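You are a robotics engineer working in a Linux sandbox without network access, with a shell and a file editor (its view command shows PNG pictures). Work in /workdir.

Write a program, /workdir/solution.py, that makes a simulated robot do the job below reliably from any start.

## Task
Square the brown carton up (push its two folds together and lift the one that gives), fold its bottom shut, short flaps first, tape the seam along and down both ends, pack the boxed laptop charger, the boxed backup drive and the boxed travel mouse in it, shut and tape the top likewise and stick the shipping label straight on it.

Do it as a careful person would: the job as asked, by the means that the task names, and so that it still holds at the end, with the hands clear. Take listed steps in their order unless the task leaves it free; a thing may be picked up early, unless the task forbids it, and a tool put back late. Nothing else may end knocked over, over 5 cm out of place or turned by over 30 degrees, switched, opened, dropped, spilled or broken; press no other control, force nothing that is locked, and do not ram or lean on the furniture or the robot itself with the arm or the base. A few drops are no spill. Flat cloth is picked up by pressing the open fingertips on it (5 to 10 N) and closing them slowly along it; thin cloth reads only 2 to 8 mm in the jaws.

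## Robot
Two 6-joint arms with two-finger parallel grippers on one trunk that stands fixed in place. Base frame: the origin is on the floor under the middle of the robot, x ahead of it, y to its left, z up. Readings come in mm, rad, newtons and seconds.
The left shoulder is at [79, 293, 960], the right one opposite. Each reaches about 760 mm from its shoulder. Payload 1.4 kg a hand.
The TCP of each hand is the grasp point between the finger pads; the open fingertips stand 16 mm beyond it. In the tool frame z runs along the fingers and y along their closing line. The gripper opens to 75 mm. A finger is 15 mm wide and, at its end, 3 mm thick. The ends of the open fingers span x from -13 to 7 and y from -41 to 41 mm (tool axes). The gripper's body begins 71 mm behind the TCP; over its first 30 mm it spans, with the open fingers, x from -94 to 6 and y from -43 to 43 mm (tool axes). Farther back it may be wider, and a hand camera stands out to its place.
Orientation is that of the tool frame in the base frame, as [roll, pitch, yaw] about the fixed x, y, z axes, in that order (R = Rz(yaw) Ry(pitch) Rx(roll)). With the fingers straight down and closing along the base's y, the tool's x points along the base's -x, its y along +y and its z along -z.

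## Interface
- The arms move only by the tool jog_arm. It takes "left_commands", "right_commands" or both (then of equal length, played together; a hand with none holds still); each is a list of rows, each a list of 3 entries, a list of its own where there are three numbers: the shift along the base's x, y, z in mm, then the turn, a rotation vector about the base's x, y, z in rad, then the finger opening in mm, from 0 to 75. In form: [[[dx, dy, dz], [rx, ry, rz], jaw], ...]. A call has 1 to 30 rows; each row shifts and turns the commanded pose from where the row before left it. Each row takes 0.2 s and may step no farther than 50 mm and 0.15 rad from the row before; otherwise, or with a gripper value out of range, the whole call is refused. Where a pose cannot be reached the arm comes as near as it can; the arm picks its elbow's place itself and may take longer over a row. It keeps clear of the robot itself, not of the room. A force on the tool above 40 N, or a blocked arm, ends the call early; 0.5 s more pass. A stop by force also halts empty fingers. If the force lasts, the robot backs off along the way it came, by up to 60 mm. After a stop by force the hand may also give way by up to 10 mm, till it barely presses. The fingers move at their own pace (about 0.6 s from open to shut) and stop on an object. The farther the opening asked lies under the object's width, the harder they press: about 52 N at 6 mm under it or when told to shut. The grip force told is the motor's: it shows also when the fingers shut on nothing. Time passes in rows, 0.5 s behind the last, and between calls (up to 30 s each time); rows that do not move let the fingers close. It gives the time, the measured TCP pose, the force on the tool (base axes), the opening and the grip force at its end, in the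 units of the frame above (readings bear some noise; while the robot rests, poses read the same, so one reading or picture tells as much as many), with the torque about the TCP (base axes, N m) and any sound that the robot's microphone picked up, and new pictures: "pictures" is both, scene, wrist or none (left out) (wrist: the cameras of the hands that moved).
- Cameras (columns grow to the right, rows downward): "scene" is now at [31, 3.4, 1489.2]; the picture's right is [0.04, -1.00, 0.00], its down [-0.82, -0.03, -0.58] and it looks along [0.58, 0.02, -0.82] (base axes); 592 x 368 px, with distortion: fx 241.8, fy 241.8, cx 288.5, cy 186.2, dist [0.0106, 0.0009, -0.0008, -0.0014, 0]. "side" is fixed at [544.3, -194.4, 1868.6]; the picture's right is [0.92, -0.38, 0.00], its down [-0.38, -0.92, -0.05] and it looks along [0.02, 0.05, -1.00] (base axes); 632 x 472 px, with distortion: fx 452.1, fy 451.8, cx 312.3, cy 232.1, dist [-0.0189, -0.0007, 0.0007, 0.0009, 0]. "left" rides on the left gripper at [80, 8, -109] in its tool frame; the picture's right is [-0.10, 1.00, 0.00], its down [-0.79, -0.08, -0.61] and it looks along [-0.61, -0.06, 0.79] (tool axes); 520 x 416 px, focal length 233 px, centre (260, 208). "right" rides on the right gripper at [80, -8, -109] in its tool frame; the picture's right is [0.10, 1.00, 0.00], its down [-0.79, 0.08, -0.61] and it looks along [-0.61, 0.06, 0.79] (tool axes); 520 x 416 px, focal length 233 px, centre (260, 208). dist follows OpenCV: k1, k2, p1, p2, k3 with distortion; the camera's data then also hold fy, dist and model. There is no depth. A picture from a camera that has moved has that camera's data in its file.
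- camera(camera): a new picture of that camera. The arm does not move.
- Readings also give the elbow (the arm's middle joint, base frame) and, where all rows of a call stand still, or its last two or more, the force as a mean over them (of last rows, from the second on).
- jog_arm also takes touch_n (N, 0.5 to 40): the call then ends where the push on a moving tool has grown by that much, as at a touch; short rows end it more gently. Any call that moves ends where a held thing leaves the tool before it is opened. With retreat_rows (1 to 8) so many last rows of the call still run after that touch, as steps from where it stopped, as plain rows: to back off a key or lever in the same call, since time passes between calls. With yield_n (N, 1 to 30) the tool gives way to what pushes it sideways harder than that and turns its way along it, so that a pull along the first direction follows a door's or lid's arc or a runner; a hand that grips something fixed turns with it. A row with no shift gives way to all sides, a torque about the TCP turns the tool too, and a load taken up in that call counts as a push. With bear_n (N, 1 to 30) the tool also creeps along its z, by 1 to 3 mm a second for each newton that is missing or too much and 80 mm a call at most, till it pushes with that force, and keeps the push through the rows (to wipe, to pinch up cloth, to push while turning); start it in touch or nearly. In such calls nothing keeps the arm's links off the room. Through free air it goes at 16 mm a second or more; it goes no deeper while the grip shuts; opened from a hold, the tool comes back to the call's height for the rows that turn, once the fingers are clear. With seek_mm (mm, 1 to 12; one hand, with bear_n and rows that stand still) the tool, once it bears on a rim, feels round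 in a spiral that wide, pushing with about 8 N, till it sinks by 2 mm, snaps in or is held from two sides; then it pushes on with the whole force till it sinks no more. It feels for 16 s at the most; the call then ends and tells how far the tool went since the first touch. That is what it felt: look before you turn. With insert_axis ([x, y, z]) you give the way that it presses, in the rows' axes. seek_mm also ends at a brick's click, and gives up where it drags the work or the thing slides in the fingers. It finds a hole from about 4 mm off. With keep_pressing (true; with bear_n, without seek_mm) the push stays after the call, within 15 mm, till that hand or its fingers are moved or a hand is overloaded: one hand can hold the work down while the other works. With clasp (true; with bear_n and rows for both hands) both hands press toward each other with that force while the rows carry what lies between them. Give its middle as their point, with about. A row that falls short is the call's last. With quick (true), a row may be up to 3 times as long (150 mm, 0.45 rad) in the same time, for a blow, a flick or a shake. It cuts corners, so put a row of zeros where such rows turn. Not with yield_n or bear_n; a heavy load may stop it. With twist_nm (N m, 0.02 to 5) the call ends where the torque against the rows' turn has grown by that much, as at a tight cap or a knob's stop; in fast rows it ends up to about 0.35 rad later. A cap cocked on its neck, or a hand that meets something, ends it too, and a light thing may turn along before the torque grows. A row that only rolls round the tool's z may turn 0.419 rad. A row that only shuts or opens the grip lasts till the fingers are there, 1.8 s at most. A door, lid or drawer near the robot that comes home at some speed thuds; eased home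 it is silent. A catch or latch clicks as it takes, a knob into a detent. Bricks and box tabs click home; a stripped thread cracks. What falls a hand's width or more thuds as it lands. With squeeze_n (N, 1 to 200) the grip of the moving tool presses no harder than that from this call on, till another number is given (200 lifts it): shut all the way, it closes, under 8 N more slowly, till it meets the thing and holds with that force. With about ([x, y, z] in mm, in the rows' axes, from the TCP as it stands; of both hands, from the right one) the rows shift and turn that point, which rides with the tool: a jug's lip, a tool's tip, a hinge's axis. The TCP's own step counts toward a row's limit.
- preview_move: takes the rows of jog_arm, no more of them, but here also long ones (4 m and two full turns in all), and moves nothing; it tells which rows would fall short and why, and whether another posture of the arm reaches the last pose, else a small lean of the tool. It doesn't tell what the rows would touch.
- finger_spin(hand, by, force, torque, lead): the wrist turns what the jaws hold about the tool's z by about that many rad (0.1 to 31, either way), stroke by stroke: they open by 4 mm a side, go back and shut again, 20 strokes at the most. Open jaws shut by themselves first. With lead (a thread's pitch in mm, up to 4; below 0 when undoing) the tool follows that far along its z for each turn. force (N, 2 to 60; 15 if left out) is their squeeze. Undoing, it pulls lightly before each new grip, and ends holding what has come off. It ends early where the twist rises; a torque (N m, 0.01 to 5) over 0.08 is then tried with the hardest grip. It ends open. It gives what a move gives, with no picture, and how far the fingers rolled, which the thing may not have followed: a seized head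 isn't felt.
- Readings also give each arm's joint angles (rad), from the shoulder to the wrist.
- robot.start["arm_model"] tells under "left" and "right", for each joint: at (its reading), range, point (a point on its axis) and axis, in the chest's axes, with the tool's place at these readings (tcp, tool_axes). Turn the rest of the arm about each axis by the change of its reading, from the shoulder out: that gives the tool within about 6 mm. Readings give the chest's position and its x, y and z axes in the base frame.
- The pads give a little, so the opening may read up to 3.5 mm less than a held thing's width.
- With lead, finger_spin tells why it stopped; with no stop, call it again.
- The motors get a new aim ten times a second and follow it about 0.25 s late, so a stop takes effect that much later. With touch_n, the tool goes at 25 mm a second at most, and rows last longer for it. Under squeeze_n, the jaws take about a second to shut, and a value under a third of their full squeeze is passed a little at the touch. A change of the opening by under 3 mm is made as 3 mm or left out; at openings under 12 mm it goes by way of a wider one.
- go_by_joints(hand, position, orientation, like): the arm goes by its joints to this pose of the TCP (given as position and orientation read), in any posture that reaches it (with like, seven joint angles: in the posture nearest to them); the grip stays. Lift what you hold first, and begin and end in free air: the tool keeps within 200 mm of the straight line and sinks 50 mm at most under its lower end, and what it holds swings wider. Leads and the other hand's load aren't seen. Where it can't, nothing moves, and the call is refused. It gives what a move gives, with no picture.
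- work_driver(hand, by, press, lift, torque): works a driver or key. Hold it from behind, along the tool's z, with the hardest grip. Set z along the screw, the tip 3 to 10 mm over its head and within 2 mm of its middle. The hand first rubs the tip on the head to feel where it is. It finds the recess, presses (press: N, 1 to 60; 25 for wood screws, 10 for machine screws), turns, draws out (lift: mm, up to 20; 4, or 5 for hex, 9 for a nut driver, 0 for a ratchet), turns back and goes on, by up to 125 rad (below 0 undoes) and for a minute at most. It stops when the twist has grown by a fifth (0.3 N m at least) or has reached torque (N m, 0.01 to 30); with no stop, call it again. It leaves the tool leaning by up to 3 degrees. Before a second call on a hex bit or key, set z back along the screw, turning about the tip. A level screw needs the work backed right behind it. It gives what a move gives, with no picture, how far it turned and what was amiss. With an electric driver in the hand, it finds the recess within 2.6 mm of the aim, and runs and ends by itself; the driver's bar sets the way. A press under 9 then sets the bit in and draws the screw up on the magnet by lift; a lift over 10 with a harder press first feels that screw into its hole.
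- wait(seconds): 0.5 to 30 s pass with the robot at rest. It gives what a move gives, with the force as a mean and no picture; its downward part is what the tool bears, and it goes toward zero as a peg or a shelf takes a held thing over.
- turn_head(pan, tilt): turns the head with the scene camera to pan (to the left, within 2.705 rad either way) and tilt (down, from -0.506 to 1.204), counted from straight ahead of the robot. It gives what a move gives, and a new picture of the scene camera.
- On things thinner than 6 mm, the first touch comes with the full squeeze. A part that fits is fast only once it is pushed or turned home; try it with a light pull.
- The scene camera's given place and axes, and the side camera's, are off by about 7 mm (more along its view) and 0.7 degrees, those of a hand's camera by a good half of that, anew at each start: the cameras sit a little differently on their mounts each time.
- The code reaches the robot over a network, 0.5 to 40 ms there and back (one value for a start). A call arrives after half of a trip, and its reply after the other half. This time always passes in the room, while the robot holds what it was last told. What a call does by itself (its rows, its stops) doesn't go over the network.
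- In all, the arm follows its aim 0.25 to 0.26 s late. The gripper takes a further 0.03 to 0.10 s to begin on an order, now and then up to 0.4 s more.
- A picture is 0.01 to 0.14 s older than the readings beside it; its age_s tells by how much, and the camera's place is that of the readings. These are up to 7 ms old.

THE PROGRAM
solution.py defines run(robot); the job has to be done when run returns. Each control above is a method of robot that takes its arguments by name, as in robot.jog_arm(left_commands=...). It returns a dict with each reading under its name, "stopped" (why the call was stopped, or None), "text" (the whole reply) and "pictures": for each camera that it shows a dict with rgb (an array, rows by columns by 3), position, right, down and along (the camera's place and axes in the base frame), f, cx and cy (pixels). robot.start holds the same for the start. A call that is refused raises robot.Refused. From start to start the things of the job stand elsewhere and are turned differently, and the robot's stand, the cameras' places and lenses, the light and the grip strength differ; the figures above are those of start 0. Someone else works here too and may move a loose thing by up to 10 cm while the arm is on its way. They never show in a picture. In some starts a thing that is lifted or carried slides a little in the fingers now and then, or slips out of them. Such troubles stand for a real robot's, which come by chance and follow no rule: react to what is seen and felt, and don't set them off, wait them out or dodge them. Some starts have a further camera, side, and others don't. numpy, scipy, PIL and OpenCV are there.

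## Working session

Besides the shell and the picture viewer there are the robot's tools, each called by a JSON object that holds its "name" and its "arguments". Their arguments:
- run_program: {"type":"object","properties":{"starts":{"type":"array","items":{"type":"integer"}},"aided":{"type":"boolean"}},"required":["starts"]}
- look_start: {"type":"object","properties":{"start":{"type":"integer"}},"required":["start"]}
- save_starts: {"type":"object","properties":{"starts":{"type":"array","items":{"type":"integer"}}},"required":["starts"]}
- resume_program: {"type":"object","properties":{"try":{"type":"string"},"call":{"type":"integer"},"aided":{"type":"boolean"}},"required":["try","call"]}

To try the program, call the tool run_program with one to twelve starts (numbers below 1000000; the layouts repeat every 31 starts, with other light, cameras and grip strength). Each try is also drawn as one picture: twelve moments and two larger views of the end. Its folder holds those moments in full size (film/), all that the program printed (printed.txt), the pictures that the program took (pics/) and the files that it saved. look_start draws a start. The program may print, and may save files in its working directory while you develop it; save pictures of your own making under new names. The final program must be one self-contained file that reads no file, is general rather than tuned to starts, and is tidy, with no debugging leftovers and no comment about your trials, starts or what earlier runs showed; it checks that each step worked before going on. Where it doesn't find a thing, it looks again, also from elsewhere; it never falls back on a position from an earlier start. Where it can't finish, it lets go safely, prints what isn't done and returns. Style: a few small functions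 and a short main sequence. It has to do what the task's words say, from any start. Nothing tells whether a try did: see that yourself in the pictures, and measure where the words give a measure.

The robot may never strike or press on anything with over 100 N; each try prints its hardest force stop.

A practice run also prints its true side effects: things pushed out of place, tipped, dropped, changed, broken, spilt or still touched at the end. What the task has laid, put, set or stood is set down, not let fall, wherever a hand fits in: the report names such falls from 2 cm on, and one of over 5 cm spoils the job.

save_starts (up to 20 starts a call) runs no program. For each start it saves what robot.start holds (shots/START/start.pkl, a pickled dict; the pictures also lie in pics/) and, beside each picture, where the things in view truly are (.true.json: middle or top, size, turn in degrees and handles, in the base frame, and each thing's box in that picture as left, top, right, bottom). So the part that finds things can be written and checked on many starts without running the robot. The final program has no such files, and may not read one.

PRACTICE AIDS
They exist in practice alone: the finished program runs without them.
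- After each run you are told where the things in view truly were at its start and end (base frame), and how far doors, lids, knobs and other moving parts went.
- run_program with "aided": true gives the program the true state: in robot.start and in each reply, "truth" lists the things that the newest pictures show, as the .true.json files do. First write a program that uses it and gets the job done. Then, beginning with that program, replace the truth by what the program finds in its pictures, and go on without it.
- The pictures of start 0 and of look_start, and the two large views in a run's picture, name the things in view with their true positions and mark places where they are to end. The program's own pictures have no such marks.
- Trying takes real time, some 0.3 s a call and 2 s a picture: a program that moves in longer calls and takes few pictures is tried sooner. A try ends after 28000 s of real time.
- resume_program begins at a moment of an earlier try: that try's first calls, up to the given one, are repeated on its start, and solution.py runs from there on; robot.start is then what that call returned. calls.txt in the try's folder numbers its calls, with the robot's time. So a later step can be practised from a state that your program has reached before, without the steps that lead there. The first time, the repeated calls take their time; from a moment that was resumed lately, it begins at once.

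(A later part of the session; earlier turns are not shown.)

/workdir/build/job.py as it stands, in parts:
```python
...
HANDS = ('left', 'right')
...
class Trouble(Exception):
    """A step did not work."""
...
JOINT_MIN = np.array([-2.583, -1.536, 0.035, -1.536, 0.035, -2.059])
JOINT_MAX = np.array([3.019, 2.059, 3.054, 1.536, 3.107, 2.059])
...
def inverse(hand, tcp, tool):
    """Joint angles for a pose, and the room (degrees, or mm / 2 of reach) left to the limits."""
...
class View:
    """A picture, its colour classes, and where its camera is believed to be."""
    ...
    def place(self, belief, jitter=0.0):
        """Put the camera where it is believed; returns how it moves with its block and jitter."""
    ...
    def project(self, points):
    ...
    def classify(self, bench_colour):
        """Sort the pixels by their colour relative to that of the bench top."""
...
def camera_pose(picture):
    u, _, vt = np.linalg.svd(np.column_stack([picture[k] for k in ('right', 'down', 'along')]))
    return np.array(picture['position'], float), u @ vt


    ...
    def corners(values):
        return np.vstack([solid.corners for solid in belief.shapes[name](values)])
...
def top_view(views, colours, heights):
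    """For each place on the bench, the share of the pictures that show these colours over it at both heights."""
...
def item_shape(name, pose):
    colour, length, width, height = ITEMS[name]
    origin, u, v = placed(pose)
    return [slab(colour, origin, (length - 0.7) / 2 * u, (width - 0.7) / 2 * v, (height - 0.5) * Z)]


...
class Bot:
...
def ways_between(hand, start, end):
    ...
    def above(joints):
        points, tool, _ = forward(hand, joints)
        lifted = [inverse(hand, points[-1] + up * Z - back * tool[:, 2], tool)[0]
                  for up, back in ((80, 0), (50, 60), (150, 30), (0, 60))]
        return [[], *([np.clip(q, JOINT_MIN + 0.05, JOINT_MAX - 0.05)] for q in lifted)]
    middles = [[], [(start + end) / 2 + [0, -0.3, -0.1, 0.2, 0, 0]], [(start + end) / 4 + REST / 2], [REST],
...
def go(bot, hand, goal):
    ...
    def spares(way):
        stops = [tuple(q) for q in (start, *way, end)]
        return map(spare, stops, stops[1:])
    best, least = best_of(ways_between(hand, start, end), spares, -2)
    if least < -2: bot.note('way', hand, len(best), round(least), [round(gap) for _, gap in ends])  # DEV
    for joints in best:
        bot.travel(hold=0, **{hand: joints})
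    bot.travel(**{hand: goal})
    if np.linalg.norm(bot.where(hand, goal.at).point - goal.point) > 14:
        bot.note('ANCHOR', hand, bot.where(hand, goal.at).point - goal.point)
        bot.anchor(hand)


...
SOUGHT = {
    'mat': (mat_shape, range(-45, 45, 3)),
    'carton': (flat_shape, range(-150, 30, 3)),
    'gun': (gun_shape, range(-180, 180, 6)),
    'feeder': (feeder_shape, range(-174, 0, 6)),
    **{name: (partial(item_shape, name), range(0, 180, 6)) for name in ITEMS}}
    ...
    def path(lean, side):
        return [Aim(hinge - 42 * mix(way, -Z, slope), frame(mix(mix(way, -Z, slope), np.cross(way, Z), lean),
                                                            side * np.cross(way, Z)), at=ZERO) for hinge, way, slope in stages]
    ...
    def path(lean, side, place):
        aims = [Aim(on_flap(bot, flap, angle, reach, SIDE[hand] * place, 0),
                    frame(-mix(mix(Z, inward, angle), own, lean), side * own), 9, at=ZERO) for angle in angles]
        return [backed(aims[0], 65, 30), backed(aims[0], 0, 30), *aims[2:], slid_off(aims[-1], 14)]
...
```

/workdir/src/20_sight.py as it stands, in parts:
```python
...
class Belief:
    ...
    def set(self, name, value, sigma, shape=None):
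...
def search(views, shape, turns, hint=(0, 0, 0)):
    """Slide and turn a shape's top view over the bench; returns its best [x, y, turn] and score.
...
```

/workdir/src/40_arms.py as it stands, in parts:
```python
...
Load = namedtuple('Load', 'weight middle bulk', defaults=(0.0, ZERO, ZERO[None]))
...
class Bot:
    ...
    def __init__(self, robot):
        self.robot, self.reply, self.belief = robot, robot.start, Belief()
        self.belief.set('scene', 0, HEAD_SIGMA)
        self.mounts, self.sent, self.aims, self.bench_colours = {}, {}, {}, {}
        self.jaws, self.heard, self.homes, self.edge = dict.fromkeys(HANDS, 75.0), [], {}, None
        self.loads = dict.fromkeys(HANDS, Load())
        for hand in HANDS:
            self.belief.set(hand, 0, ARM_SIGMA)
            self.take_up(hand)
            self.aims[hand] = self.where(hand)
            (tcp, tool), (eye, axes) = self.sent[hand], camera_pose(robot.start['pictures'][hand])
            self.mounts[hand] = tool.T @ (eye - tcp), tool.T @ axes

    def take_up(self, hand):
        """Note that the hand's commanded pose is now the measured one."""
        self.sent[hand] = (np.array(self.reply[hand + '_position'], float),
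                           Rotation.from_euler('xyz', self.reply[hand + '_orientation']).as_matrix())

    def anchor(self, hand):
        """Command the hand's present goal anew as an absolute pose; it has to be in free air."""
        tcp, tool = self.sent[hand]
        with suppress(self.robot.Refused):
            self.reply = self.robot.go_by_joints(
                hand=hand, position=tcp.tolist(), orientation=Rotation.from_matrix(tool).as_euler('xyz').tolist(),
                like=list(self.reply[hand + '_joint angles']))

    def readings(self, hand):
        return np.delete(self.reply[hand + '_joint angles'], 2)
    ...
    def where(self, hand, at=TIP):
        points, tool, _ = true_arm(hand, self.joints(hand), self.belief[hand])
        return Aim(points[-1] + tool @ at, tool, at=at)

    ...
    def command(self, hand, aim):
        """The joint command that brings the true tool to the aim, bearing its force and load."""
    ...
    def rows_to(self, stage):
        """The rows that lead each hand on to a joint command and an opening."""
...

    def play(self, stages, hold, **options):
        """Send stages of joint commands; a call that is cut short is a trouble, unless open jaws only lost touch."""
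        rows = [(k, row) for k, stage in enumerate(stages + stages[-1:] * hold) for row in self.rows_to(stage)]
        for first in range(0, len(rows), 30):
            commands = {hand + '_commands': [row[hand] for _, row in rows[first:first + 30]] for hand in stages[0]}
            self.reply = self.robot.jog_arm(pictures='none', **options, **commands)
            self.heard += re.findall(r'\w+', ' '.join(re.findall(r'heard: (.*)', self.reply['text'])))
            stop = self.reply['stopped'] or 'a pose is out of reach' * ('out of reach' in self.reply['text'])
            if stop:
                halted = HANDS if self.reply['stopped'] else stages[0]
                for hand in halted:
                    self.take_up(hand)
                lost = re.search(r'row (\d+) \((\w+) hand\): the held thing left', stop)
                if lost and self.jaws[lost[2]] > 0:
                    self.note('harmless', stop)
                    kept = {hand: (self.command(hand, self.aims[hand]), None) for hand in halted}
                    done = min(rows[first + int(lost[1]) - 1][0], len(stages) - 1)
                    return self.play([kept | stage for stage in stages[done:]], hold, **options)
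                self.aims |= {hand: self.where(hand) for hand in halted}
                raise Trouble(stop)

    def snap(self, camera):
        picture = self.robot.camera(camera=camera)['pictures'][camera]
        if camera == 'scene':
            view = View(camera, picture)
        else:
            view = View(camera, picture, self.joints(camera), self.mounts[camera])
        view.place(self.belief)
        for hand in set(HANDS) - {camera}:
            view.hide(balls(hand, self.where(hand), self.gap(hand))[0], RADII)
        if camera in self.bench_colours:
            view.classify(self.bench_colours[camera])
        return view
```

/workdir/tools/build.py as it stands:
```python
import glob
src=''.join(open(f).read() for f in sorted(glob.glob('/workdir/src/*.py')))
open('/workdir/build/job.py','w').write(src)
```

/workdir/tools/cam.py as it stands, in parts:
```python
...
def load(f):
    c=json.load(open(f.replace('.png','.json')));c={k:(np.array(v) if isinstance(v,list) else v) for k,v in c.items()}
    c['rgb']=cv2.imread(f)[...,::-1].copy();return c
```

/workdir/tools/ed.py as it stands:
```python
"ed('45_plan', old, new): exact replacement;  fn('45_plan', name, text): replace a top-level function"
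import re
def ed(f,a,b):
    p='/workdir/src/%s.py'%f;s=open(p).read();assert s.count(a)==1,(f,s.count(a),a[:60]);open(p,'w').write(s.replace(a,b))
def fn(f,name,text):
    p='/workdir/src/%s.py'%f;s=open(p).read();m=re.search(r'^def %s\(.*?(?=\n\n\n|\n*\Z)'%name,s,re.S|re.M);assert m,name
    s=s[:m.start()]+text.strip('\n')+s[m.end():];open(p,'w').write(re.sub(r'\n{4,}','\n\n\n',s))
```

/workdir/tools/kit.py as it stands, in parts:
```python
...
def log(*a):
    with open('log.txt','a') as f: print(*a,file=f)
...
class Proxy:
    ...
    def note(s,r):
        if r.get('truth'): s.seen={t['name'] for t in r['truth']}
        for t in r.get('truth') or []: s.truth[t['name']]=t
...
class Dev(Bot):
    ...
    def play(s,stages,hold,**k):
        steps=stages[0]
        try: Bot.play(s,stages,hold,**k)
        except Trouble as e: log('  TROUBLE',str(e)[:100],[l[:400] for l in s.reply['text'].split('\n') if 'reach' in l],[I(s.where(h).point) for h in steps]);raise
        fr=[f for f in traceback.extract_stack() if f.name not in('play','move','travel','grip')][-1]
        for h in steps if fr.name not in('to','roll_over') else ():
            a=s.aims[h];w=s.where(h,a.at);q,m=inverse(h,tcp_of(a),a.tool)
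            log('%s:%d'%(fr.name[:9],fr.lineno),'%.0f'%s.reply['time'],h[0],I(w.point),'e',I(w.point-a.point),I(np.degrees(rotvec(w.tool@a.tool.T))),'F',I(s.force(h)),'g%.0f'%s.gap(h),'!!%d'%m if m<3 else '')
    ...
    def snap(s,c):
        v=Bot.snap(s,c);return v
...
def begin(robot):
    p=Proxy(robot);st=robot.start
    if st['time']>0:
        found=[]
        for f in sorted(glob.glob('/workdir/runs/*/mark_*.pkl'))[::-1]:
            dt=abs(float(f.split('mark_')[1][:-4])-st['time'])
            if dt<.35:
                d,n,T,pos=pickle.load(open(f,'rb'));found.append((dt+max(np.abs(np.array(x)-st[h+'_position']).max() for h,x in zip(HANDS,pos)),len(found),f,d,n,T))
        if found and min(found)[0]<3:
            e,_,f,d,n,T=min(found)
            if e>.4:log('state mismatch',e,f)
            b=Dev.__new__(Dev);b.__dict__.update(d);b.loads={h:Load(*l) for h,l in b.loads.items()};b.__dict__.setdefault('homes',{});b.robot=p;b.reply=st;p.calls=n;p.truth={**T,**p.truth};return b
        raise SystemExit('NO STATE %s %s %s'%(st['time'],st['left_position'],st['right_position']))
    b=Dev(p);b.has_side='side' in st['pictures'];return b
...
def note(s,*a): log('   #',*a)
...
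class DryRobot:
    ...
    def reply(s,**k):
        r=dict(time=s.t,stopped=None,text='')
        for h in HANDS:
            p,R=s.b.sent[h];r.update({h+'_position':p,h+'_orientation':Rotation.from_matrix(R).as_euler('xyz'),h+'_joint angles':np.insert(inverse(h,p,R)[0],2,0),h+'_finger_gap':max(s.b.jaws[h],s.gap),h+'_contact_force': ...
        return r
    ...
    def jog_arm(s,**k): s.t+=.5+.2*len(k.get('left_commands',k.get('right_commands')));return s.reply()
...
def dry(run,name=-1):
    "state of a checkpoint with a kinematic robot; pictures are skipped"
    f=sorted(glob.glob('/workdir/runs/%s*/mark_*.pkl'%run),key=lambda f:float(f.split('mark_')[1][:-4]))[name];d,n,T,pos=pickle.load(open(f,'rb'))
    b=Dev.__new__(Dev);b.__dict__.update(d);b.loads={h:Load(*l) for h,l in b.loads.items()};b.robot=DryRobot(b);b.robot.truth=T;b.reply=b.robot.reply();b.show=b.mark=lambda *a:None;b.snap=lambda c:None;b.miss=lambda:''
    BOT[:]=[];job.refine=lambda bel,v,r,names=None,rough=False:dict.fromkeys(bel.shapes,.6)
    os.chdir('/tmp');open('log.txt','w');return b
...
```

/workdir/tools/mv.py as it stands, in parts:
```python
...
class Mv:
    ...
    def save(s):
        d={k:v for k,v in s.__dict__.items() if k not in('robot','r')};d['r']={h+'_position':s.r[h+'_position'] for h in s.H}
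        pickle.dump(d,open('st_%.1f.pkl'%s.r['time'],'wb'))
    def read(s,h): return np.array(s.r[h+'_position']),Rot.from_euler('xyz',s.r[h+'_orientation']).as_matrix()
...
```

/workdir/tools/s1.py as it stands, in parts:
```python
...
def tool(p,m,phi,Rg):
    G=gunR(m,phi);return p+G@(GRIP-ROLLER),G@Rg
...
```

```bash
cd /workdir && cat > /tmp/e.py <<'EOF'
import sys; sys.path.insert(0,'tools')
from ed import *
s=open('src/40_arms.py').read()
a=s.index("    def play(self");b=s.index("    def snap(self")
s=s[:a]+'''    def play(self, stages, hold, **options):
        """Send stages of joint commands.

        A call that is cut short is a trouble, unless open jaws only lost touch or a pose was just out of reach.
        """
        rows = [(k, row) for k, stage in enumerate(stages + stages[-1:] * hold) for row in self.rows_to(stage)]
        for first in range(0, len(rows), 30):
            commands = {hand + '_commands': [row[hand] for _, row in rows[first:first + 30]] for hand in stages[0]}
            self.reply = self.robot.jog_arm(pictures='none', **options, **commands)
            stop, text = self.reply['stopped'], self.reply['text']
            self.heard += re.findall(r'\\w+', ' '.join(re.findall(r'heard: (.*)', text)))
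            if not stop and 'out of reach' not in text:
                continue
            halted = HANDS if stop else stages[0]
            for hand in halted:
                self.take_up(hand)
            self.adrift.update(() if stop else halted)
            lost = re.search(r'row (\\d+) \\((\\w+) hand\\): the held thing left', stop or '')
            short = re.search(r'row (\\d+): [^;]*; short by ([\\d.]+) mm', text)
            if lost and self.jaws[lost[2]] > 0:
                self.note('harmless', stop)
                kept = {hand: (self.command(hand, self.aims[hand]), None) for hand in halted}
                done = min(rows[first + int(lost[1]) - 1][0], len(stages) - 1)
                return self.play([kept | stage for stage in stages[done:]], hold, **options)
            if short and not stop and float(short[2]) < 25:
                self.note('SHORT', short[0])
                left = stages[rows[first + int(short[1]) - 1][0] + 1:]
                return left and self.play(left, hold, **options)
            self.aims |= {hand: self.where(hand) for hand in halted}
            raise Trouble(stop or 'a pose is out of reach')

'''+s[b:]
s=s.replace("self.loads = dict.fromkeys(HANDS, Load())","self.loads, self.adrift = dict.fromkeys(HANDS, Load()), set()")
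s=s.replace("""                like=list(self.reply[hand + '_joint angles']))
""","""                like=list(self.reply[hand + '_joint angles']))
            self.adrift.discard(hand)
""")
open('src/40_arms.py','w').write(s)
ed('45_plan',"    if np.linalg.norm(bot.where(hand, goal.at).point - goal.point) > 14:","    if hand in bot.adrift or np.linalg.norm(bot.where(hand, goal.at).point - goal.point) > 14:")
ed('45_plan',"np.clip(q, JOINT_MIN + 0.05, JOINT_MAX - 0.05)","np.clip(q, JOINT_MIN + 0.1, JOINT_MAX - 0.1)")
s=open('tools/kit.py').read()
s=s.replace("b.__dict__.setdefault('homes',{});","b.__dict__.setdefault('homes',{});b.__dict__.setdefault('adrift',set());")
s=s.replace("b.robot=DryRobot(b);","b.adrift=set();b.robot=DryRobot(b);")
open('tools/kit.py','w').write(s)
EOF
python3 /tmp/e.py; cat src/20_sight.py src/30_things.py
```

```text
# ---------------------------------------------------------------- estimating from pictures

Solid = namedtuple('Solid', 'colour corners')
ARM_SIGMA = np.r_[[0.009] * 3, [0.035] * 3, 8, 4, 3, [4] * 3, [0.006] * 3]
HEAD_SIGMA = np.r_[[7] * 3, [0.012] * 3]
JITTER = np.r_[[0.0022] * 3, [0.0042] * 3]


class Belief:
    """All that is estimated (arm errors, camera mounts, things), as one Gaussian in named blocks."""

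    def __init__(self):
        self.mean, self.cov, self.slots, self.shapes = np.zeros(0), np.zeros((0, 0)), {}, {}

    def __getitem__(self, name):
        return self.mean[self.slots[name]]

    def set(self, name, value, sigma, shape=None):
        self.drop(name)
        self.slots[name] = len(self.mean) + np.arange(len(sigma))
        self.mean = np.r_[self.mean, np.broadcast_to(value, len(sigma))]
        self.cov = np.pad(self.cov, (0, len(sigma)))
        self.loosen(name, sigma)
        if shape:
            self.shapes[name] = shape

    def loosen(self, name, sigma):
        self.cov[self.slots[name], self.slots[name]] += np.square(sigma)

    def drop(self, name):
        self.shapes.pop(name, None)
        gone = self.slots.pop(name, None)
        if gone is not None:
            self.mean = np.delete(self.mean, gone)
            self.cov = np.delete(np.delete(self.cov, gone, 0), gone, 1)
            self.slots = {k: v - len(gone) * (v[0] > gone[0]) for k, v in self.slots.items()}

    def solids(self, name):
        return self.shapes[name](self[name])


class View:
    """A picture, its colour classes, and where its camera is believed to be."""

    def __init__(self, camera, picture, joints=None, mount=None):
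        self.camera, self.joints, self.mount = camera, joints, mount
        self.rgb = cv2.GaussianBlur(np.asarray(picture['rgb'], np.float32), (0, 0), 0.8)
        self.focal = np.array([picture['f'], picture.get('fy', picture['f'])])
        self.centre = np.array([picture['cx'], picture['cy']])
        self.dist = picture.get('dist', np.zeros(5))
        self.told = camera_pose(picture)
        self.eye, self.axes = self.told
        self.masks, self.unhidden = {}, np.ones(self.rgb.shape[:2], bool)

    def place(self, belief, jitter=0.0):
        """Put the camera where it is believed; returns how it moves with its block and jitter."""
        block = belief[self.camera]
        if self.joints is None:
            self.eye, self.axes = self.told[0] + block[:3], rot(block[3:]) @ self.told[1]
            return np.eye(6), np.zeros((6, 6))
        points, tool, axes = true_arm(self.camera, self.joints + jitter, block)
        self.eye = points[-1] + tool @ (self.mount[0] + block[9:12])
        self.axes = tool @ rot(block[12:]) @ self.mount[1]
        by_joint = np.vstack([np.cross(axes, self.eye - points[:6]).T, axes.T])
        return np.hstack([by_joint, np.eye(6, 3), np.kron(np.eye(2), tool)]), by_joint

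    def project(self, points):
        local = (points - self.eye) @ self.axes
        xy = local[..., :2] / np.maximum(local[..., 2:], 1.0)
        k1, k2, p1, p2, k3 = self.dist
        r2 = np.minimum(np.square(xy).sum(-1, keepdims=True), 4)
        skew = np.array([p2, p1])
        xy = xy * (1 + r2 * (k1 + r2 * (k2 + r2 * k3)) + 2 * (xy @ skew)[..., None]) + r2 * skew
        return self.centre + self.focal * xy

    def sample(self, image, points):
        return read_at(image, self.project(points))

    def hide(self, centres, radii):
        """Leave out what some balls cover."""
        covered, depths = np.zeros(self.unhidden.shape, np.uint8), (centres - self.eye) @ self.axes[:, 2]
        for pixel, radius, depth in zip(self.project(centres), radii, depths):
            if depth > radius + 20:
                cv2.circle(covered, tuple(pixel.round().astype(int).tolist()), int(self.focal[0] * radius / depth + 2), 1, -1)
        self.unhidden &= covered == 0

    def bench_colour(self):
        ground = self.sample(self.rgb, bench_grid(0, 10)[25:60, 25:125]).reshape(-1, 3)
        ground = ground[ground.min(1) > 40]
        low, high = np.percentile(ground.min(1), [75, 92])
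        return np.median(ground[(ground.min(1) >= low) & (ground.min(1) <= high)], 0)

    def classify(self, bench_colour):
        """Sort the pixels by their colour relative to that of the bench top."""
        logs = np.log((self.rgb + 4) / (bench_colour + 4))
        red, blue, light = logs[..., 0] - logs[..., 1], logs[..., 2] - logs[..., 1], logs.mean(2)
        off_mat, off_roll = np.hypot(red + 0.385, blue + 0.07), red - 0.13 + 0.53 * blue
        masks = dict(
            mat=(off_mat < 0.08) & (light > -1.4),
            bench=(abs(red) < 0.09) & (abs(blue) < 0.12) & (light > -0.6),
            card=(np.hypot(red - 0.17, blue + 0.21) < 0.08) & (light > -1.8),
            blue=(blue > 0.2) & (red < -0.09),
            green=(red < -0.14) & (abs(blue - 0.39 * red - 0.07) < 0.09) & (off_mat > 0.06),
            orange=(red > 0.15) & (blue < -0.6 * red) & (off_roll > np.interp(blue, [-0.34, -0.3, 0], [-0.15, 0.02, -0.13]))
            & ((red > 0.25) | (blue > -0.33)),
            red=(red > 0.55) & (blue > -0.25),
            dark=(light < -0.8) & (abs(red + 0.03) < 0.15) & (blue > -0.11) & (blue < 0.21),
            white=(light > -0.3) & (abs(red + 0.04) < 0.06) & (blue > 0.045))
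        for colour in ('blue', 'green', 'orange'):
            masks[colour] = binary_fill_holes(masks[colour])
        masks['open'] = self.unhidden
        if self.joints is not None:
            blobs = cv2.connectedComponents(masks['dark'].astype(np.uint8))[1]
            hand = (blobs == np.bincount(blobs[-60:].ravel(), masks['dark'][-60:].ravel()).argmax())
            masks['open'] = self.unhidden & (cv2.dilate(hand.astype(np.uint8), np.ones((5, 5))) == 0)
        self.masks = {name: (mask & masks['open']).astype(np.float32) for name, mask in masks.items()}

    def beside(self, colour):
        """What may lie next to the outline of a solid of this colour."""
        if colour in ('mat', 'white'):
            return self.masks['bench' if colour == 'mat' else 'dark']
        return self.masks['open'] * (1 - self.masks[colour]) * (1 - self.masks['dark'])


def camera_pose(picture):
    u, _, vt = np.linalg.svd(np.column_stack([picture[k] for k in ('right', 'down', 'along')]))
    return np.array(picture['position'], float), u @ vt


def read_at(image, pixels):
    return cv2.remap(image, pixels.astype(np.float32), None, cv2.INTER_LINEAR)


def bench_grid(height, step):
    x, y = np.meshgrid(np.arange(100, 850, step), np.arange(-850, 550, step), indexing='ij')
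    return np.dstack([x, y, np.full(x.shape, BENCH + height)])


def prism(colour, outline, rise):
    """A convex solid: an outline and the same outline shifted by rise."""
    return Solid(colour, np.vstack([outline, np.asarray(outline) + rise]))


def slab(colour, middle, half_a, half_b, rise):
    return prism(colour, middle + np.array([half_a + half_b, half_b - half_a,
                                            -half_a - half_b, half_a - half_b]), rise)


def faces(solid):
    """Outward normals and offsets of a solid's sides, then of its two ends."""
    first, second = np.split(solid.corners, 2)
    along = np.roll(first, -1, 0) - first
    normals = np.vstack([np.cross(along, second - first), [np.cross(along[0], along[1])] * 2])
    on_face = np.vstack([first, first[:1], second[:1]])
    normals *= (np.sign((normals * (on_face - solid.corners.mean(0))).sum(1))
                / np.linalg.norm(normals, axis=1))[:, None]
    return normals, (normals * on_face).sum(1)


def ray_depth(solid, eye, rays):
    """How far rays from the eye go before they meet the solid (inf where they miss it)."""
    normals, offsets = faces(solid)
    rate = rays @ normals.T + 1e-12
    depth = (offsets - normals @ eye) / rate
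    enter, leave = np.where(rate < 0, depth, 0).max(1), np.where(rate > 0, depth, np.inf).min(1)
    return np.where(enter < leave, enter, np.inf)


def outline_edges(solid, eye):
    """Index pairs of the corners between which the solid's outline runs."""
    normals, offsets = faces(solid)
    seen = normals @ eye > offsets
    n = len(seen) - 2
    return [pair for k in range(n) for pair, other in (
        ((k, (k + 1) % n), n), ((n + k, n + (k + 1) % n), n + 1), ((k, n + k), (k - 1) % n))
        if seen[k] != seen[other]]


def outline_points(view, solids, others):
    """Points on the visible outline: solid index, corner weights, outward direction, edge number."""
    corners = np.vstack([solid.corners for solid in solids])
    rows, first = [], 0
    for index, solid in enumerate(solids):
        for i, j in outline_edges(solid, view.eye):
            a, b = solid.corners[i], solid.corners[j]
            count = int(np.linalg.norm(b - a) / 7 + 0.5)
            if count:
                out = unit(np.cross(a - view.eye, b - view.eye))
                out *= np.sign(out @ (a - solid.corners.mean(0)))
                rows += [(index, first + i, first + j, (k + 0.5) / count, *out) for k in range(count)]
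        first += len(solid.corners)
    rows = np.array(rows)
    index, i, j = rows[:, :3].astype(int).T
    weights = np.eye(first)[i] * (1 - rows[:, 3:4]) + np.eye(first)[j] * rows[:, 3:4]
    rays = weights @ corners - view.eye
    pixels = view.project(weights @ corners)
    keep = (rays @ view.axes[:, 2] > 40) & (pixels > 4).all(1)
    keep &= (pixels < np.array(view.rgb.shape[1::-1]) - 5).all(1)
    rays += rows[:, 4:] * (rays @ view.axes[:, 2:]) * 3 / view.focal[0]
    colours = np.array([solid.colour for solid in solids])[index]
    for solid in solids + others:
        depth = ray_depth(solid, view.eye, rays)
        keep &= (depth > 0.995) & (np.isinf(depth) | (colours != solid.colour))
    return colours[keep], weights[keep], rows[keep, 4:], (i * first + j)[keep]


Match = namedtuple('Match', 'name weights pixels normals trust expected')


def match_outline(view, belief, name, reach):
    """Search across the thing's expected outline, up to reach pixels, for its colour's border."""
    solids = belief.solids(name)
    others = [solid for other in belief.shapes if other != name for solid in belief.solids(other)]
    colours, weights, outward, edge = outline_points(view, solids, others)
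    if not len(edge):
        return Match(name, weights, np.zeros((0, 2)), np.zeros((0, 2)), np.zeros(0), 0)
    pixels = view.project(weights @ np.vstack([solid.corners for solid in solids]))
    normals = outward @ view.axes[:, :2]
    normals /= np.linalg.norm(normals, axis=1)[:, None]
    steps = np.arange(-reach - 3, reach + 3.1, 0.5)
    lines = pixels[:, None] + steps[:, None] * normals[:, None]
    rgb = read_at(view.rgb, lines)
    slope = np.linalg.norm(rgb[:, 7:-5] - rgb[:, 5:-7], axis=2)
    score = np.zeros_like(slope)
    for colour in set(colours):
        border = read_at(view.masks[colour], lines)[:, :-12] * read_at(view.beside(colour), lines)[:, 12:]
        score[colours == colour] = (border * slope)[colours == colour]
    row, peak = np.arange(len(edge)), score.argmax(1).clip(1, score.shape[1] - 2)
    before, top, after = (slope[row, peak + k] for k in (-1, 0, 1))
    found = (score[row, peak] > 5) & (top >= before) & (top >= after)
    shift = steps[peak + 6] + 0.25 * (before - after) / np.minimum(before - 2 * top + after, -1e-3)
    crowd = np.bincount(edge, found)[edge]
    return Match(name, weights[found], (pixels + shift[:, None] * normals)[found], normals[found],
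                 1 / (0.3 + 0.12 * crowd[found]), len(edge))


def corner_slopes(belief, name):
    """A thing's corners and their derivatives by its parameters."""
    def corners(values):
        return np.vstack([solid.corners for solid in belief.shapes[name](values)])
    here = corners(belief[name])
    return here, np.dstack([(corners(belief[name] + step) - here) / 1e-3
                            for step in 1e-3 * np.eye(len(belief[name]))])


def misfit(view, belief, key, matches, shapes):
    """The matched points' distances from the outlines (pixels), and their Jacobian."""
    by_block, by_jitter = view.place(belief, belief[key])
    errors, jacobians = [], []
    for match in matches:
        corners, slopes = shapes[match.name]
        points = match.weights @ corners
        local = (points - view.eye) @ view.axes
        across = match.normals * view.focal / local[:, 2:]
        by_point = np.c_[across, -(across * local[:, :2]).sum(1) / local[:, 2]] @ view.axes.T
        by_camera = np.c_[-by_point, np.cross(by_point, points - view.eye)]
        jacobian = np.zeros((len(points), len(belief.mean)))
        jacobian[:, belief.slots[view.camera]] = by_camera @ by_block
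        jacobian[:, belief.slots[key]] = by_camera @ by_jitter
        jacobian[:, belief.slots[match.name]] = np.einsum(
            'nk,nkp->np', by_point, np.tensordot(match.weights, slopes, 1))
        errors.append(((view.project(points) - match.pixels) * match.normals).sum(1))
        jacobians.append(jacobian)
    return np.hstack(errors), np.vstack(jacobians)


def refine(belief, views, reaches, names=None, rough=False):
    """Fit the belief to the views; returns for each thing the share of its outline that fits."""
    names = names or list(belief.shapes)
    for key in range(len(views)):
        belief.set(key, 0, JITTER)
    prior, prior_info = belief.mean.copy(), np.linalg.inv(belief.cov)
    for reach in reaches:
        matches = []
        for key, view in enumerate(views):
            view.place(belief, belief[key])
            matches.append([match_outline(view, belief, name, reach) for name in names])
        for _ in range(3):
            shapes = {name: corner_slopes(belief, name) for name in names}
            info, pull, fits = prior_info.copy(), prior_info @ (belief.mean - prior), []
            for key, view in enumerate(views):
                errors, jacobian = misfit(view, belief, key, matches[key], shapes)
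                weight = np.hstack([m.trust for m in matches[key]]) / (1 + (errors / (reach / 4)) ** 2)
                weight /= max(1, reach / 4) ** 2
                info += jacobian.T @ (jacobian * weight[:, None])
                pull += jacobian.T @ (errors * weight)
                fits += np.split(abs(errors) < 1.5, np.cumsum([len(m.trust) for m in matches[key]])[:-1])
            belief.mean -= np.linalg.solve(info, pull)
    if not rough:
        belief.cov = np.linalg.inv(info)
    for key in range(len(views)):
        belief.drop(key)
    good = np.reshape([fit.sum() for fit in fits], (len(views), -1)).sum(0)
    expected = np.array([[m.expected for m in row] for row in matches]).sum(0)
    return dict(zip(names, good / (expected + 3)))


def top_view(views, colours, heights):
    """For each place on the bench, the share of the pictures that show these colours over it at both heights."""
    grids = [bench_grid(height - BENCH, 5) for height in heights]
    votes, voters = 0, 0.3
    for view in views:
        rays, mask = grids[1] - view.eye, np.max([view.masks[colour] for colour in colours], 0)
        good = (rays @ view.axes[:, 2] > 50) & (-rays[..., 2] > 0.35 * np.linalg.norm(rays, axis=2))
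        good = good * np.min([view.sample(view.masks['open'], grid) for grid in grids], 0)
        votes = votes + good * np.min([view.sample(mask, grid) for grid in grids], 0)
        voters = voters + good
    return (votes / voters).astype(np.float32)


def parts_of(solids):
    """The corners of a thing's parts: of its solids that share a colour and a level."""
    return [(colour, np.vstack([solid.corners for solid in group])) for (colour, _), group in
            groupby(solids, lambda solid: (solid.colour, solid.corners[:, 2].mean() // 20))]


def search(views, shape, turns, hint=(0, 0, 0)):
    """Slide and turn a shape's top view over the bench; returns its best [x, y, turn] and score.

    Poses near the hint are favoured.
    """
    parts, best, places = parts_of(shape(ZERO)), (None, -np.inf), bench_grid(0, 5)[..., :2]
    maps = [top_view(views, [colour for colour, _ in parts[k:]], np.percentile(corners[:, 2], [25, 75]))
            for k, (_, corners) in enumerate(parts)]
    half = int(max(np.hypot(*corners[:, :2].T).max() for _, corners in parts) / 5) + 6
    for angle in turns:
        score = 0.12 * (np.linalg.norm(places - hint[:2], axis=2) < 12) * (abs(wrap(angle - hint[2], 180)) < 9)
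        for seen, (_, corners) in zip(maps, parts_of(shape([0, 0, angle]))):
            hull = cv2.convexHull(np.round((corners[:, 1::-1] / 5 + half) * 8).astype(np.int32))
            stamp = cv2.fillConvexPoly(np.zeros((2 * half + 1,) * 2, np.float32), hull, 1.0, shift=3)
            rim = cv2.dilate(stamp, np.ones((7, 7))) - stamp
            score = score + cv2.filter2D(seen, -1, (stamp - rim) / stamp.sum() / len(parts), borderType=cv2.BORDER_CONSTANT)
        if score.max() > best[1]:
            best = np.r_[places.reshape(-1, 2)[score.argmax()], angle], score.max()
    return best


# ---------------------------------------------------------------- the things' shapes

ITEMS = {'charger': ('blue', 120, 55, 34), 'drive': ('green', 100, 52, 24), 'mouse': ('orange', 95, 56, 36)}
LONG, SHORT, FLAP, BOARD = 210.0, 150.0, 76.0, 3.5
WALL = 91.0
UPSIDE_DOWN, UPRIGHT = WALL + FLAP, WALL + BOARD


def placed(pose):
    """Origin on the bench and the two level axes of a pose [x, y, turn, ...]."""
    return on_bench(pose), level(pose[2]), level(pose[2] + 90)


def mat_shape(pose):
    origin, u, v = placed(pose)
    return [slab('mat', origin, 179.7 * u, 179.7 * v, 0.1 * Z)]


def item_shape(name, pose):
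    colour, length, width, height = ITEMS[name]
    origin, u, v = placed(pose)
    return [slab(colour, origin, (length - 0.7) / 2 * u, (width - 0.7) / 2 * v, (height - 0.5) * Z)]


def creases(pose):
    """The four creases of the lying carton [x, y, turn, opening]: the low fold first, the high third."""
    origin, u, _ = placed(pose)
    low, up = origin - LONG / 2 * u + BOARD * Z, SHORT * mix(u, Z, pose[3])
    return [low, low + LONG * u, low + LONG * u + up, low + up]


def tube_shape(pose):
    """The carton lying on a long wall; its bottom flaps point toward -v."""
    v, corners, solids = placed(pose)[2], creases(pose), []
    for k, (a, b) in enumerate(zip(corners, corners[1:] + corners[:1])):
        along, half = unit(b - a), WALL / 2 - 4 * (k % 2)
        skin = BOARD * np.cross(v, along)
        solids.append(slab('card', (a + b) / 2, (b - a) / 2, half * v, skin))
        solids.append(slab('card', (a + b) / 2, (b - a) / 2 - 3 * along, (half + FLAP) * v, skin))
    return solids


def flat_shape(pose):
    return tube_shape([*pose[:3], 2])


def hinges(rim, pose):
    """Middle, half length and inward direction of the upper hinges of the standing carton.

    The pose is [x, y, turn, skew, then the four flaps' angles]; turn is the heading of its
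    left end, and the hinges come in the order left, right, near, far.
    """
    middle, along, across = on_bench(pose, rim), level(pose[2]), level(pose[2] - 90 + pose[3])
    ends = [(middle + side * (LONG + BOARD) / 2 * along - 4 * Z, SHORT / 2 * across, side * np.cross(across, Z))
            for side in (1, -1)]
    return ends + [(middle - side * (SHORT + BOARD) / 2 * across, LONG / 2 * along, side * np.cross(along, Z))
                   for side in (1, -1)]


def box_shape(rim, pose):
    solids = []
    for (middle, half, inward), angle in zip(hinges(rim, pose), pose[4:]):
        drop, flap = (middle[2] - BENCH) / 2 * Z, FLAP / 2 * mix(Z, inward, angle)
        skin = BOARD * mix(-inward, Z, angle)
        solids.append(slab('card', middle - drop + BOARD / 2 * inward, half, drop, -BOARD * inward))
        solids.append(slab('card', middle + flap - skin / 2, half - 3 * unit(half), flap, skin))
    return solids


def gun_shape(pose):
    """The tape gun on its side, about the roll's middle; u runs from the handle to the roller."""
    origin, u, v = placed(pose)
    ring = np.array([mix(u, v, angle) for angle in range(0, 360, 20)])
    return [prism('orange', origin + 4 * Z + 54 * ring, 50 * Z), prism('red', origin + 53 * Z + 38.3 * ring, 2 * Z),
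            slab('red', origin - 127 * u - 26.5 * v + 14 * Z, 64 * u, 10.5 * v, 30 * Z)]


def feeder_shape(pose):
    """The label feeder and the label on it, about the label's middle; u runs across the label."""
    origin, u, v = placed(pose)
    return [slab('dark', origin + 26 * v, 60 * u, 59 * v, 74 * Z),
            slab('white', origin + 75 * Z, 38.5 * u, 57.5 * v, 0.1 * Z)]
```

```bash
cd /workdir && grep -n -E "confirm drive|find drive|RETRY|FAILED|fits|fit seek|drive" runs/121_start100/log.txt | sed -E 's/ +/ /g' | cut -c1-200; ls runs/121_start100/pics | tail -12; grep -h "fit confirm" runs/12[0-3]*/log.txt | awk '{print $4, $5}' | sort | awk '{a[$1]=a[$1]" "$2} END{for(k in a) print k, a[k]}'
```

```text
30: # find drive [455. 85. 90.] 0.75
32: # fits {'mat': 0.78, 'carton': 0.63, 'gun': 0.64, 'feeder': 0.34, 'charger': 0.71, 'drive': 0.45, 'mouse': 0.68}
452: # confirm drive 0.76 [454.4 84.9 89.1] [455. 85. 90.]
453: # fit confirm drive 0.52 [454.3 84.8 88.8] 
465: > put drive [ 516 -113 787] yaw -46.0 tilt 90 bbf=90.1 fbf=90.1 ftf=-6.5 lbf=89.8 lw=89.9 rbf=89.8 
472: # confirm drive 0.58 [360. 40. 240.] [385. 75. 60.]
473: # RETRY drive the drive has been moved
481: # find drive [360. 35. 54.] 0.59
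482: # fit seek drive 0.42 [362.9 41. 60.6] 
488: # confirm drive 0.52 [362.9 41. 60.6] [390. 75. 60.]
489: # RETRY drive the drive has been moved
497: # find drive [360. 35. 54.] 0.59
498: # fit seek drive 0.47 [362.8 41.2 60.4] 
504: # confirm drive 0.59 [362.8 41.2 60.4] [385. 70. 60.]
505: # RETRY drive the drive has been moved
513: # find drive [360. 35. 60.] 0.6
514: # fit seek drive 0.43 [363.1 41.3 60.9] 
520: # confirm drive 0.53 [363.1 41.3 60.9] [390. 75. 60.]
521:FAILED Trouble('the drive has been moved') [('steps', 139), ('pack_all', 1964), ('persist', 1093), ('pack', 1956), ('pick_item', 1901), ('confirm', 1064)]
530_right.json
530_right.png
537_scene.json
537_scene.png
539_left.json
539_left.png
544_scene.json
544_scene.png
545_right.json
545_right.png
546_side.json
546_side.png
mouse  0.56 0.64 0.65 0.66 0.70 0.76 0.79 0.91
gun  0.55 0.60 0.60 0.60 0.62 0.62 0.63 0.64 0.65 0.66 0.67 0.68 0.69 0.70 0.72 0.74 0.74 0.77 0.77 0.80 0.84
feeder  0.38 0.60
drive  0.40 0.45 0.52 0.53 0.57 0.59 0.59 0.62 0.66
carton  0.26 0.28 0.32 0.33 0.35 0.41 0.41 0.44 0.47 0.47 0.53 0.57 0.59 0.61 0.62 0.62 0.65 0.65 0.67 0.67 0.68 0.68 0.71 0.71 0.71 0.73 0.75 0.76
charger  0.31 0.48 0.55 0.65 0.68 0.70 0.72 0.75 0.78 0.78 0.80 0.81 0.85
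```

```bash
cd /workdir && python3 tools/build.py && cat > /tmp/t.py <<'EOF'
import sys; sys.path.insert(0,'/workdir/tools')
from kit import *
import json
from PIL import Image
f=sorted(glob.glob('/workdir/runs/121_start100/mark_*.pkl'),key=lambda f:float(f.split('mark_')[1][:-4]))[-1];d,n,T,pos=pickle.load(open(f,'rb'))
out=[]
for p,c in (('544_scene','scene'),('545_right','right')):
    j=json.load(open('/workdir/runs/121_start100/pics/%s.json'%p));j['rgb']=np.array(Image.open('/workdir/runs/121_start100/pics/%s.png'%p).convert('RGB'))
    if 'cx' not in j: print(j.keys())
    v=View(c,j);v.classify(d['bench_colours'][c]);im=j['rgb'].copy();m=im.copy();m[v.masks['green']>0]=[255,0,255];m[v.masks['mat']>0]=[0,0,255]
    if c=='scene': im=cv2.resize(im[80:288,170:430],(520,416));m=cv2.resize(m[80:288,170:430],(520,416))
    out.append(np.hstack([im,m]))
    if c=='right':
        logs=np.log((v.rgb+4)/(d['bench_colours'][c]+4))
        for y in range(20,300,40): print([ '%.2f,%.2f,%.1f'%(logs[y,x,0]-logs[y,x,1],logs[y,x,2]-logs[y,x,1],logs[y,x].mean()) for x in range(20,520,70)])
Image.fromarray(np.vstack(out)).save('/tmp/o.png')
EOF
python3 /tmp/t.py
```

```text
['0.16,-0.27,-1.0', '0.35,-0.79,-1.3', '-0.38,-0.11,-1.2', '-0.41,-0.14,-0.9', '0.02,-0.05,-0.3', '0.07,-0.13,-2.2', '0.05,0.01,-2.0', '0.02,0.00,-2.0']
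['0.18,-0.29,-1.0', '0.16,-0.30,-1.1', '-0.43,-0.13,-1.2', '-0.41,-0.11,-0.9', '0.02,-0.06,-0.3', '-0.02,0.05,-1.3', '0.27,-0.05,-0.8', '0.28,-0.09,-0.8']
['0.16,-0.30,-1.0', '0.16,-0.29,-1.1', '-0.41,-0.12,-1.1', '-0.37,-0.11,-0.9', '0.01,-0.07,-0.3', '0.26,-0.05,-0.9', '0.26,-0.05,-0.8', '0.09,-0.02,-0.9']
['0.17,-0.29,-1.1', '0.16,-0.29,-1.1', '-0.39,-0.11,-0.8', '-0.91,-0.29,-1.1', '0.01,-0.06,-0.6', '0.27,-0.07,-0.8', '-0.01,0.03,-0.5', '0.04,-0.00,-0.5']
['-0.32,-0.12,-0.8', '-0.37,-0.12,-0.7', '-0.37,-0.11,-0.8', '-0.83,-0.29,-1.0', '0.01,-0.06,-0.4', '0.04,-0.01,-0.5', '0.02,0.01,-0.4', '0.01,0.00,-0.3']
['-0.38,-0.12,-0.7', '-0.36,-0.12,-1.0', '-0.00,0.01,-1.4', '-0.76,-0.28,-1.0', '-0.00,-0.05,-0.2', '0.05,-0.06,-0.7', '0.00,-0.01,-0.4', '0.01,-0.01,-0.3']
['-0.05,-0.05,-0.2', '-0.13,0.06,-2.0', '0.00,-0.00,-1.4', '0.01,-0.07,-0.2', '0.01,-0.05,-0.1', '-0.02,0.02,-1.4', '0.04,-0.04,-0.6', '0.02,-0.00,-0.5']
```

View /tmp/o.png

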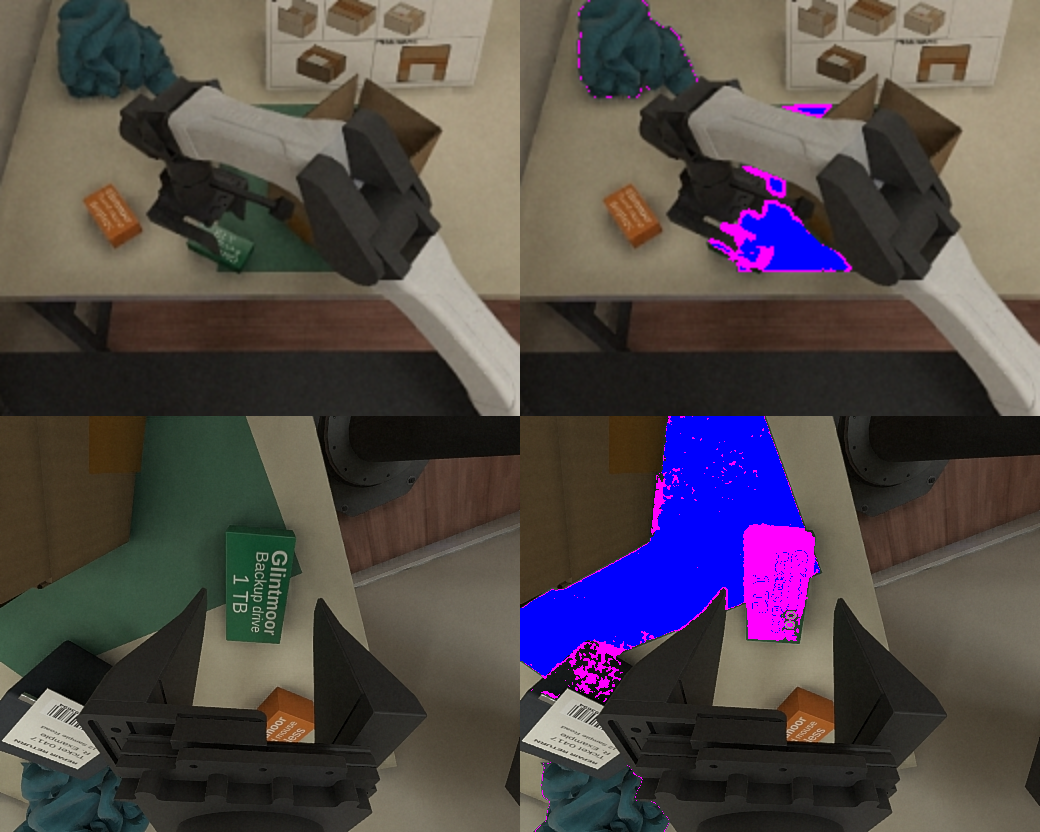

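```bash
cd /workdir && sed -n 440,500p runs/121_start100/log.txt | sed -E 's/ +/ /g' | cut -c1-150; cat runs/121_start100/pics/545_right.json; ls runs/121_start100 | head -30
```

```text
go:897 747 r [ 460 -171 976] e [-1 0 -4] [-1 1 1] F [ 2 0 -2] g54 
put_item:1916 750 r [ 446 -187 851] e [3 2 1] [ 1 -1 0] F [-2 -2 -3] g54 
arrive:681 751 r [ 441 -188 827] e [0 3 2] [1 0 0] F [ 0 0 -2] g54 
arrive:684 752 r [ 442 -189 826] e [1 3 3] [0 0 0] F [ 0 0 -2] g54 
put_item:1918 754 r [ 442 -189 792] e [1 3 2] [0 0 0] F [ 0 0 -2] g54 
 > put charger [ 516 -113 787] yaw -46.0 tilt 90 bbf=90.1 fbf=90.1 ftf=-6.3 lbf=89.8 lw=89.9 rbf=89.8 
put_item:1922 756 r [ 442 -189 792] e [1 3 2] [0 0 0] F [-2 -1 0] g60 
put_item:1924 759 r [ 461 -170 977] e [-1 1 -3] [-1 1 -1] F [2 0 1] g60 
 # ease right -28 (0, 90, 91)
go:897 764 r [ 439 -296 1332] e [ 0 4 -5] [1 1 1] F [-1 0 0] g60 
 # ease left 14 (-13, 80, 90)
go:897 769 l [447 86 843] e [ 0 -1 2] [-1 0 1] F [0 0 1] g75 
 # confirm drive 0.76 [454.4 84.9 89.1] [455. 85. 90.]
 # fit confirm drive 0.52 [454.3 84.8 88.8] 
pick_item:1903 771 l [447 87 800] e [-5 1 1] [0 1 1] F [1 0 2] g75 
arrive:681 773 l [451 85 768] e [-4 1 1] [0 0 1] F [-2 0 1] g75 
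arrive:684 774 l [453 86 766] e [-4 2 0] [0 0 1] F [-2 1 1] g75 
pick_item:1905 777 l [456 86 768] e [-1 1 1] [0 0 0] F [0 0 1] g55 
pick_item:1909 779 l [444 87 837] e [-3 0 -5] [0 0 0] F [ 0 0 -2] g54 
 # spot (360, 40, 240) 18
go:897 785 l [359 41 840] e [-1 1 -2] [ 0 0 -1] F [ 1 -1 -1] g54 
put_item:1916 786 l [359 41 840] e [-1 1 -2] [1 0 0] F [ 2 -1 -1] g54 
arrive:681 788 l [358 43 803] e [-2 3 4] [0 0 0] F [0 1 0] g54 
arrive:684 789 l [358 41 798] e [-3 3 1] [1 0 0] F [-2 1 -1] g54 
put_item:1918 792 l [358 39 766] e [-3 1 2] [0 0 0] F [0 0 2] g51 
 > put drive [ 516 -113 787] yaw -46.0 tilt 90 bbf=90.1 fbf=90.1 ftf=-6.5 lbf=89.8 lw=89.9 rbf=89.8 
put_item:1922 793 l [359 38 766] e [-3 0 2] [0 0 0] F [0 0 1] g57 
put_item:1924 795 l [358 41 839] e [-2 1 -3] [0 0 0] F [ 0 0 -1] g57 
go:897 799 l [ 438 304 1331] e [-2 4 -6] [-1 1 0] F [ 0 -1 -1] g57 
 # ease right 14 (0, 90, -60)
go:896 805 r [398 87 904] e [-3 -2 1] [ 2 -2 -1] F [0 0 1] g60 !!0
go:897 806 r [361 43 844] e [1 3 2] [ 0 -1 0] F [-1 -3 0] g68 
 # confirm drive 0.58 [360. 40. 240.] [385. 75. 60.]
 # RETRY drive the drive has been moved
succeeds:31 808 r [365 49 828] e [1 3 0] [0 0 0] F [-1 -2 0] g75 
succeeds:31 810 r [399 89 896] e [37 44 -2] [ 11 -10 0] F [-1 -1 1] g75 !!-3
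go:897 811 l [ 438 304 1332] e [-2 4 -6] [-1 1 0] F [0 0 0] g57 
go:897 817 r [ 439 -296 1332] e [ 0 4 -6] [-1 1 0] F [0 0 2] g75 
 # ease left 25 (-66, 55, 0)
go:897 821 l [306 169 960] e [3 0 1] [ 0 -1 1] F [1 0 1] g75 
go:897 825 l [ 440 300 1334] e [ 0 0 -3] [1 1 0] F [ 1 -1 0] g75 
 # find drive [360. 35. 54.] 0.59
 # fit seek drive 0.42 [362.9 41. 60.6] 
 # ease right 14 (0, 90, -61)
go:897 826 l [ 440 300 1335] e [ 0 0 -3] [0 1 0] F [0 1 2] g75 
 # ease right 14 (0, 90, -61)
go:896 831 r [396 79 901] e [-7 -9 -1] [ 0 -1 -1] F [ 0 -1 0] g75 !!0
go:897 833 r [366 43 845] e [3 2 3] [ 1 -1 0] F [-2 -1 0] g68 
 # confirm drive 0.52 [362.9 41. 60.6] [390. 75. 60.]
 # RETRY drive the drive has been moved
succeeds:31 834 r [367 45 828] e [-1 -1 -1] [0 0 0] F [0 0 0] g75 
succeeds:31 836 r [399 82 893] e [32 37 -6] [10 -9 0] F [ 1 1 -1] g75 !!-5
go:897 837 l [ 440 300 1335] e [ 0 0 -3] [0 1 0] F [0 0 1] g75 
go:897 843 r [ 439 -301 1334] e [ 0 -1 -4] [-1 1 0] F [1 0 1] g75 
 # ease left 25 (-66, 55, 0)
go:897 847 l [306 171 957] e [ 1 1 -2] [0 0 1] F [2 0 0] g75 
go:897 851 l [ 439 298 1335] e [-1 -2 -3] [ 0 1 -1] F [ 0 0 -1] g75 
 # find drive [360. 35. 54.] 0.59
 # fit seek drive 0.47 [362.8 41.2 60.4] 
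 # ease right 14 (0, 90, -60)
go:897 852 l [ 438 298 1336] e [-1 -2 -2] [0 1 0] F [1 0 0] g75 
{"position": [342.0, -32.8, 961.9], "right": [-0.9246, 0.3806, -0.0128], "down": [0.3108, 0.7736, 0.5522], "along": [0.2201, 0.5066, -0.8336], "f": 233.3, "cx": 260.0, "cy": 208.0, "age_s": 0.029}calls.txt
film
film.png
log.txt
mark_107.6.pkl
mark_247.4.pkl
mark_292.3.pkl
mark_369.8.pkl
mark_446.2.pkl
mark_591.8.pkl
mark_651.6.pkl
mark_691.3.pkl
pics
printed.txt
solution.py
```

```bash
cd /workdir && cat > /tmp/t.py <<'EOF'
import sys; sys.path.insert(0,'/workdir/tools')
from kit import *
import json
from PIL import Image
f=sorted(glob.glob('/workdir/runs/121_start100/mark_*.pkl'),key=lambda f:float(f.split('mark_')[1][:-4]))[-1];d,n,T,pos=pickle.load(open(f,'rb'))
B=d['belief'];print(np.degrees(B['right'][:6]),B['right'][6:12],np.degrees(B['right'][12:]))
print(np.degrees(np.sqrt(np.diag(B.cov))[B.slots['right'][:6]]))
out=[];views=[]
for p,c in (('544_scene','scene'),('545_right','right')):
    j=json.load(open('/workdir/runs/121_start100/pics/%s.json'%p));j['rgb']=np.array(Image.open('/workdir/runs/121_start100/pics/%s.png'%p).convert('RGB'))
    if c=='scene': v=View(c,j)
    else:
        eye,axes=camera_pose(j);m=d['mounts'][c];tool=axes@m[1].T;q=inverse(c,eye-tool@m[0],tool)[0];print(np.degrees(q),eye-tool@m[0]);v=View(c,j,q,m)
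    v.place(B);v.classify(d['bench_colours'][c]);views.append(v)
    print(v.eye,v.project(item_shape('drive',[363,41,60.6])[0].corners[4:]).round().tolist())
    out.append(top_view([v],['green'],[740,763.5])[30:80,155:205])
print(search(views,*SOUGHT['drive'],np.array([363,41,60.6])),search(views[1:],*SOUGHT['drive']))
Image.fromarray((cv2.resize(np.hstack(out),None,fx=6,fy=6,interpolation=0)*255).astype(np.uint8)).save('/tmp/o.png')
EOF
python3 /tmp/t.py; grep -E "edge|pinned|errs" runs/121_start100/log.txt | cut -c1-300
```

```text
[-0.8 -0.8 -0.1 -4.5 -1.7  0.8] [-19.4  -2.9   0.7  -3.3  -1.2  -0.2] [0.5 0.  0. ]
[0.2 0.1 0.2 0.2 0.1 0.3]
[  20.     3.4 1489.1] [[263.0, 200.0], [289.0, 214.0], [297.0, 201.0], [271.0, 188.0]]
[ 48.9  67.4  31.3  85.1  92.  -13. ] [371.9  33.5 847.3]
[332.6 -28.4 952.1] [[286.0, 192.0], [308.0, 76.0], [236.0, 68.0], [233.0, 187.0]]
(array([365.,  40.,  54.]), np.float64(0.43368371844291687)) (array([385.,  70.,  60.]), np.float64(0.6010888814926147))
   # edge -1 287 errs  ch [ 0.2 -0.5 -0.1] dr [ 1.1 -0.9  0.1] mo [ 0.3 -0.8  0.3] fe [ 0.7 -1.8  0.4] ca [ 0.3 -1.   0.4] gu [-1.5 -0.5 -0.1]
pinned [-0.5  0.7]  ch [-0.3  0.3 -0.1] dr [ 0.5 -0.2  0.1] mo [-0.2 -0.1  0.3] fe [ 0.2 -1.1  0.4] ca [-0.2 -0.3  0.4] gu [-2.   0.2 -0.1]
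```

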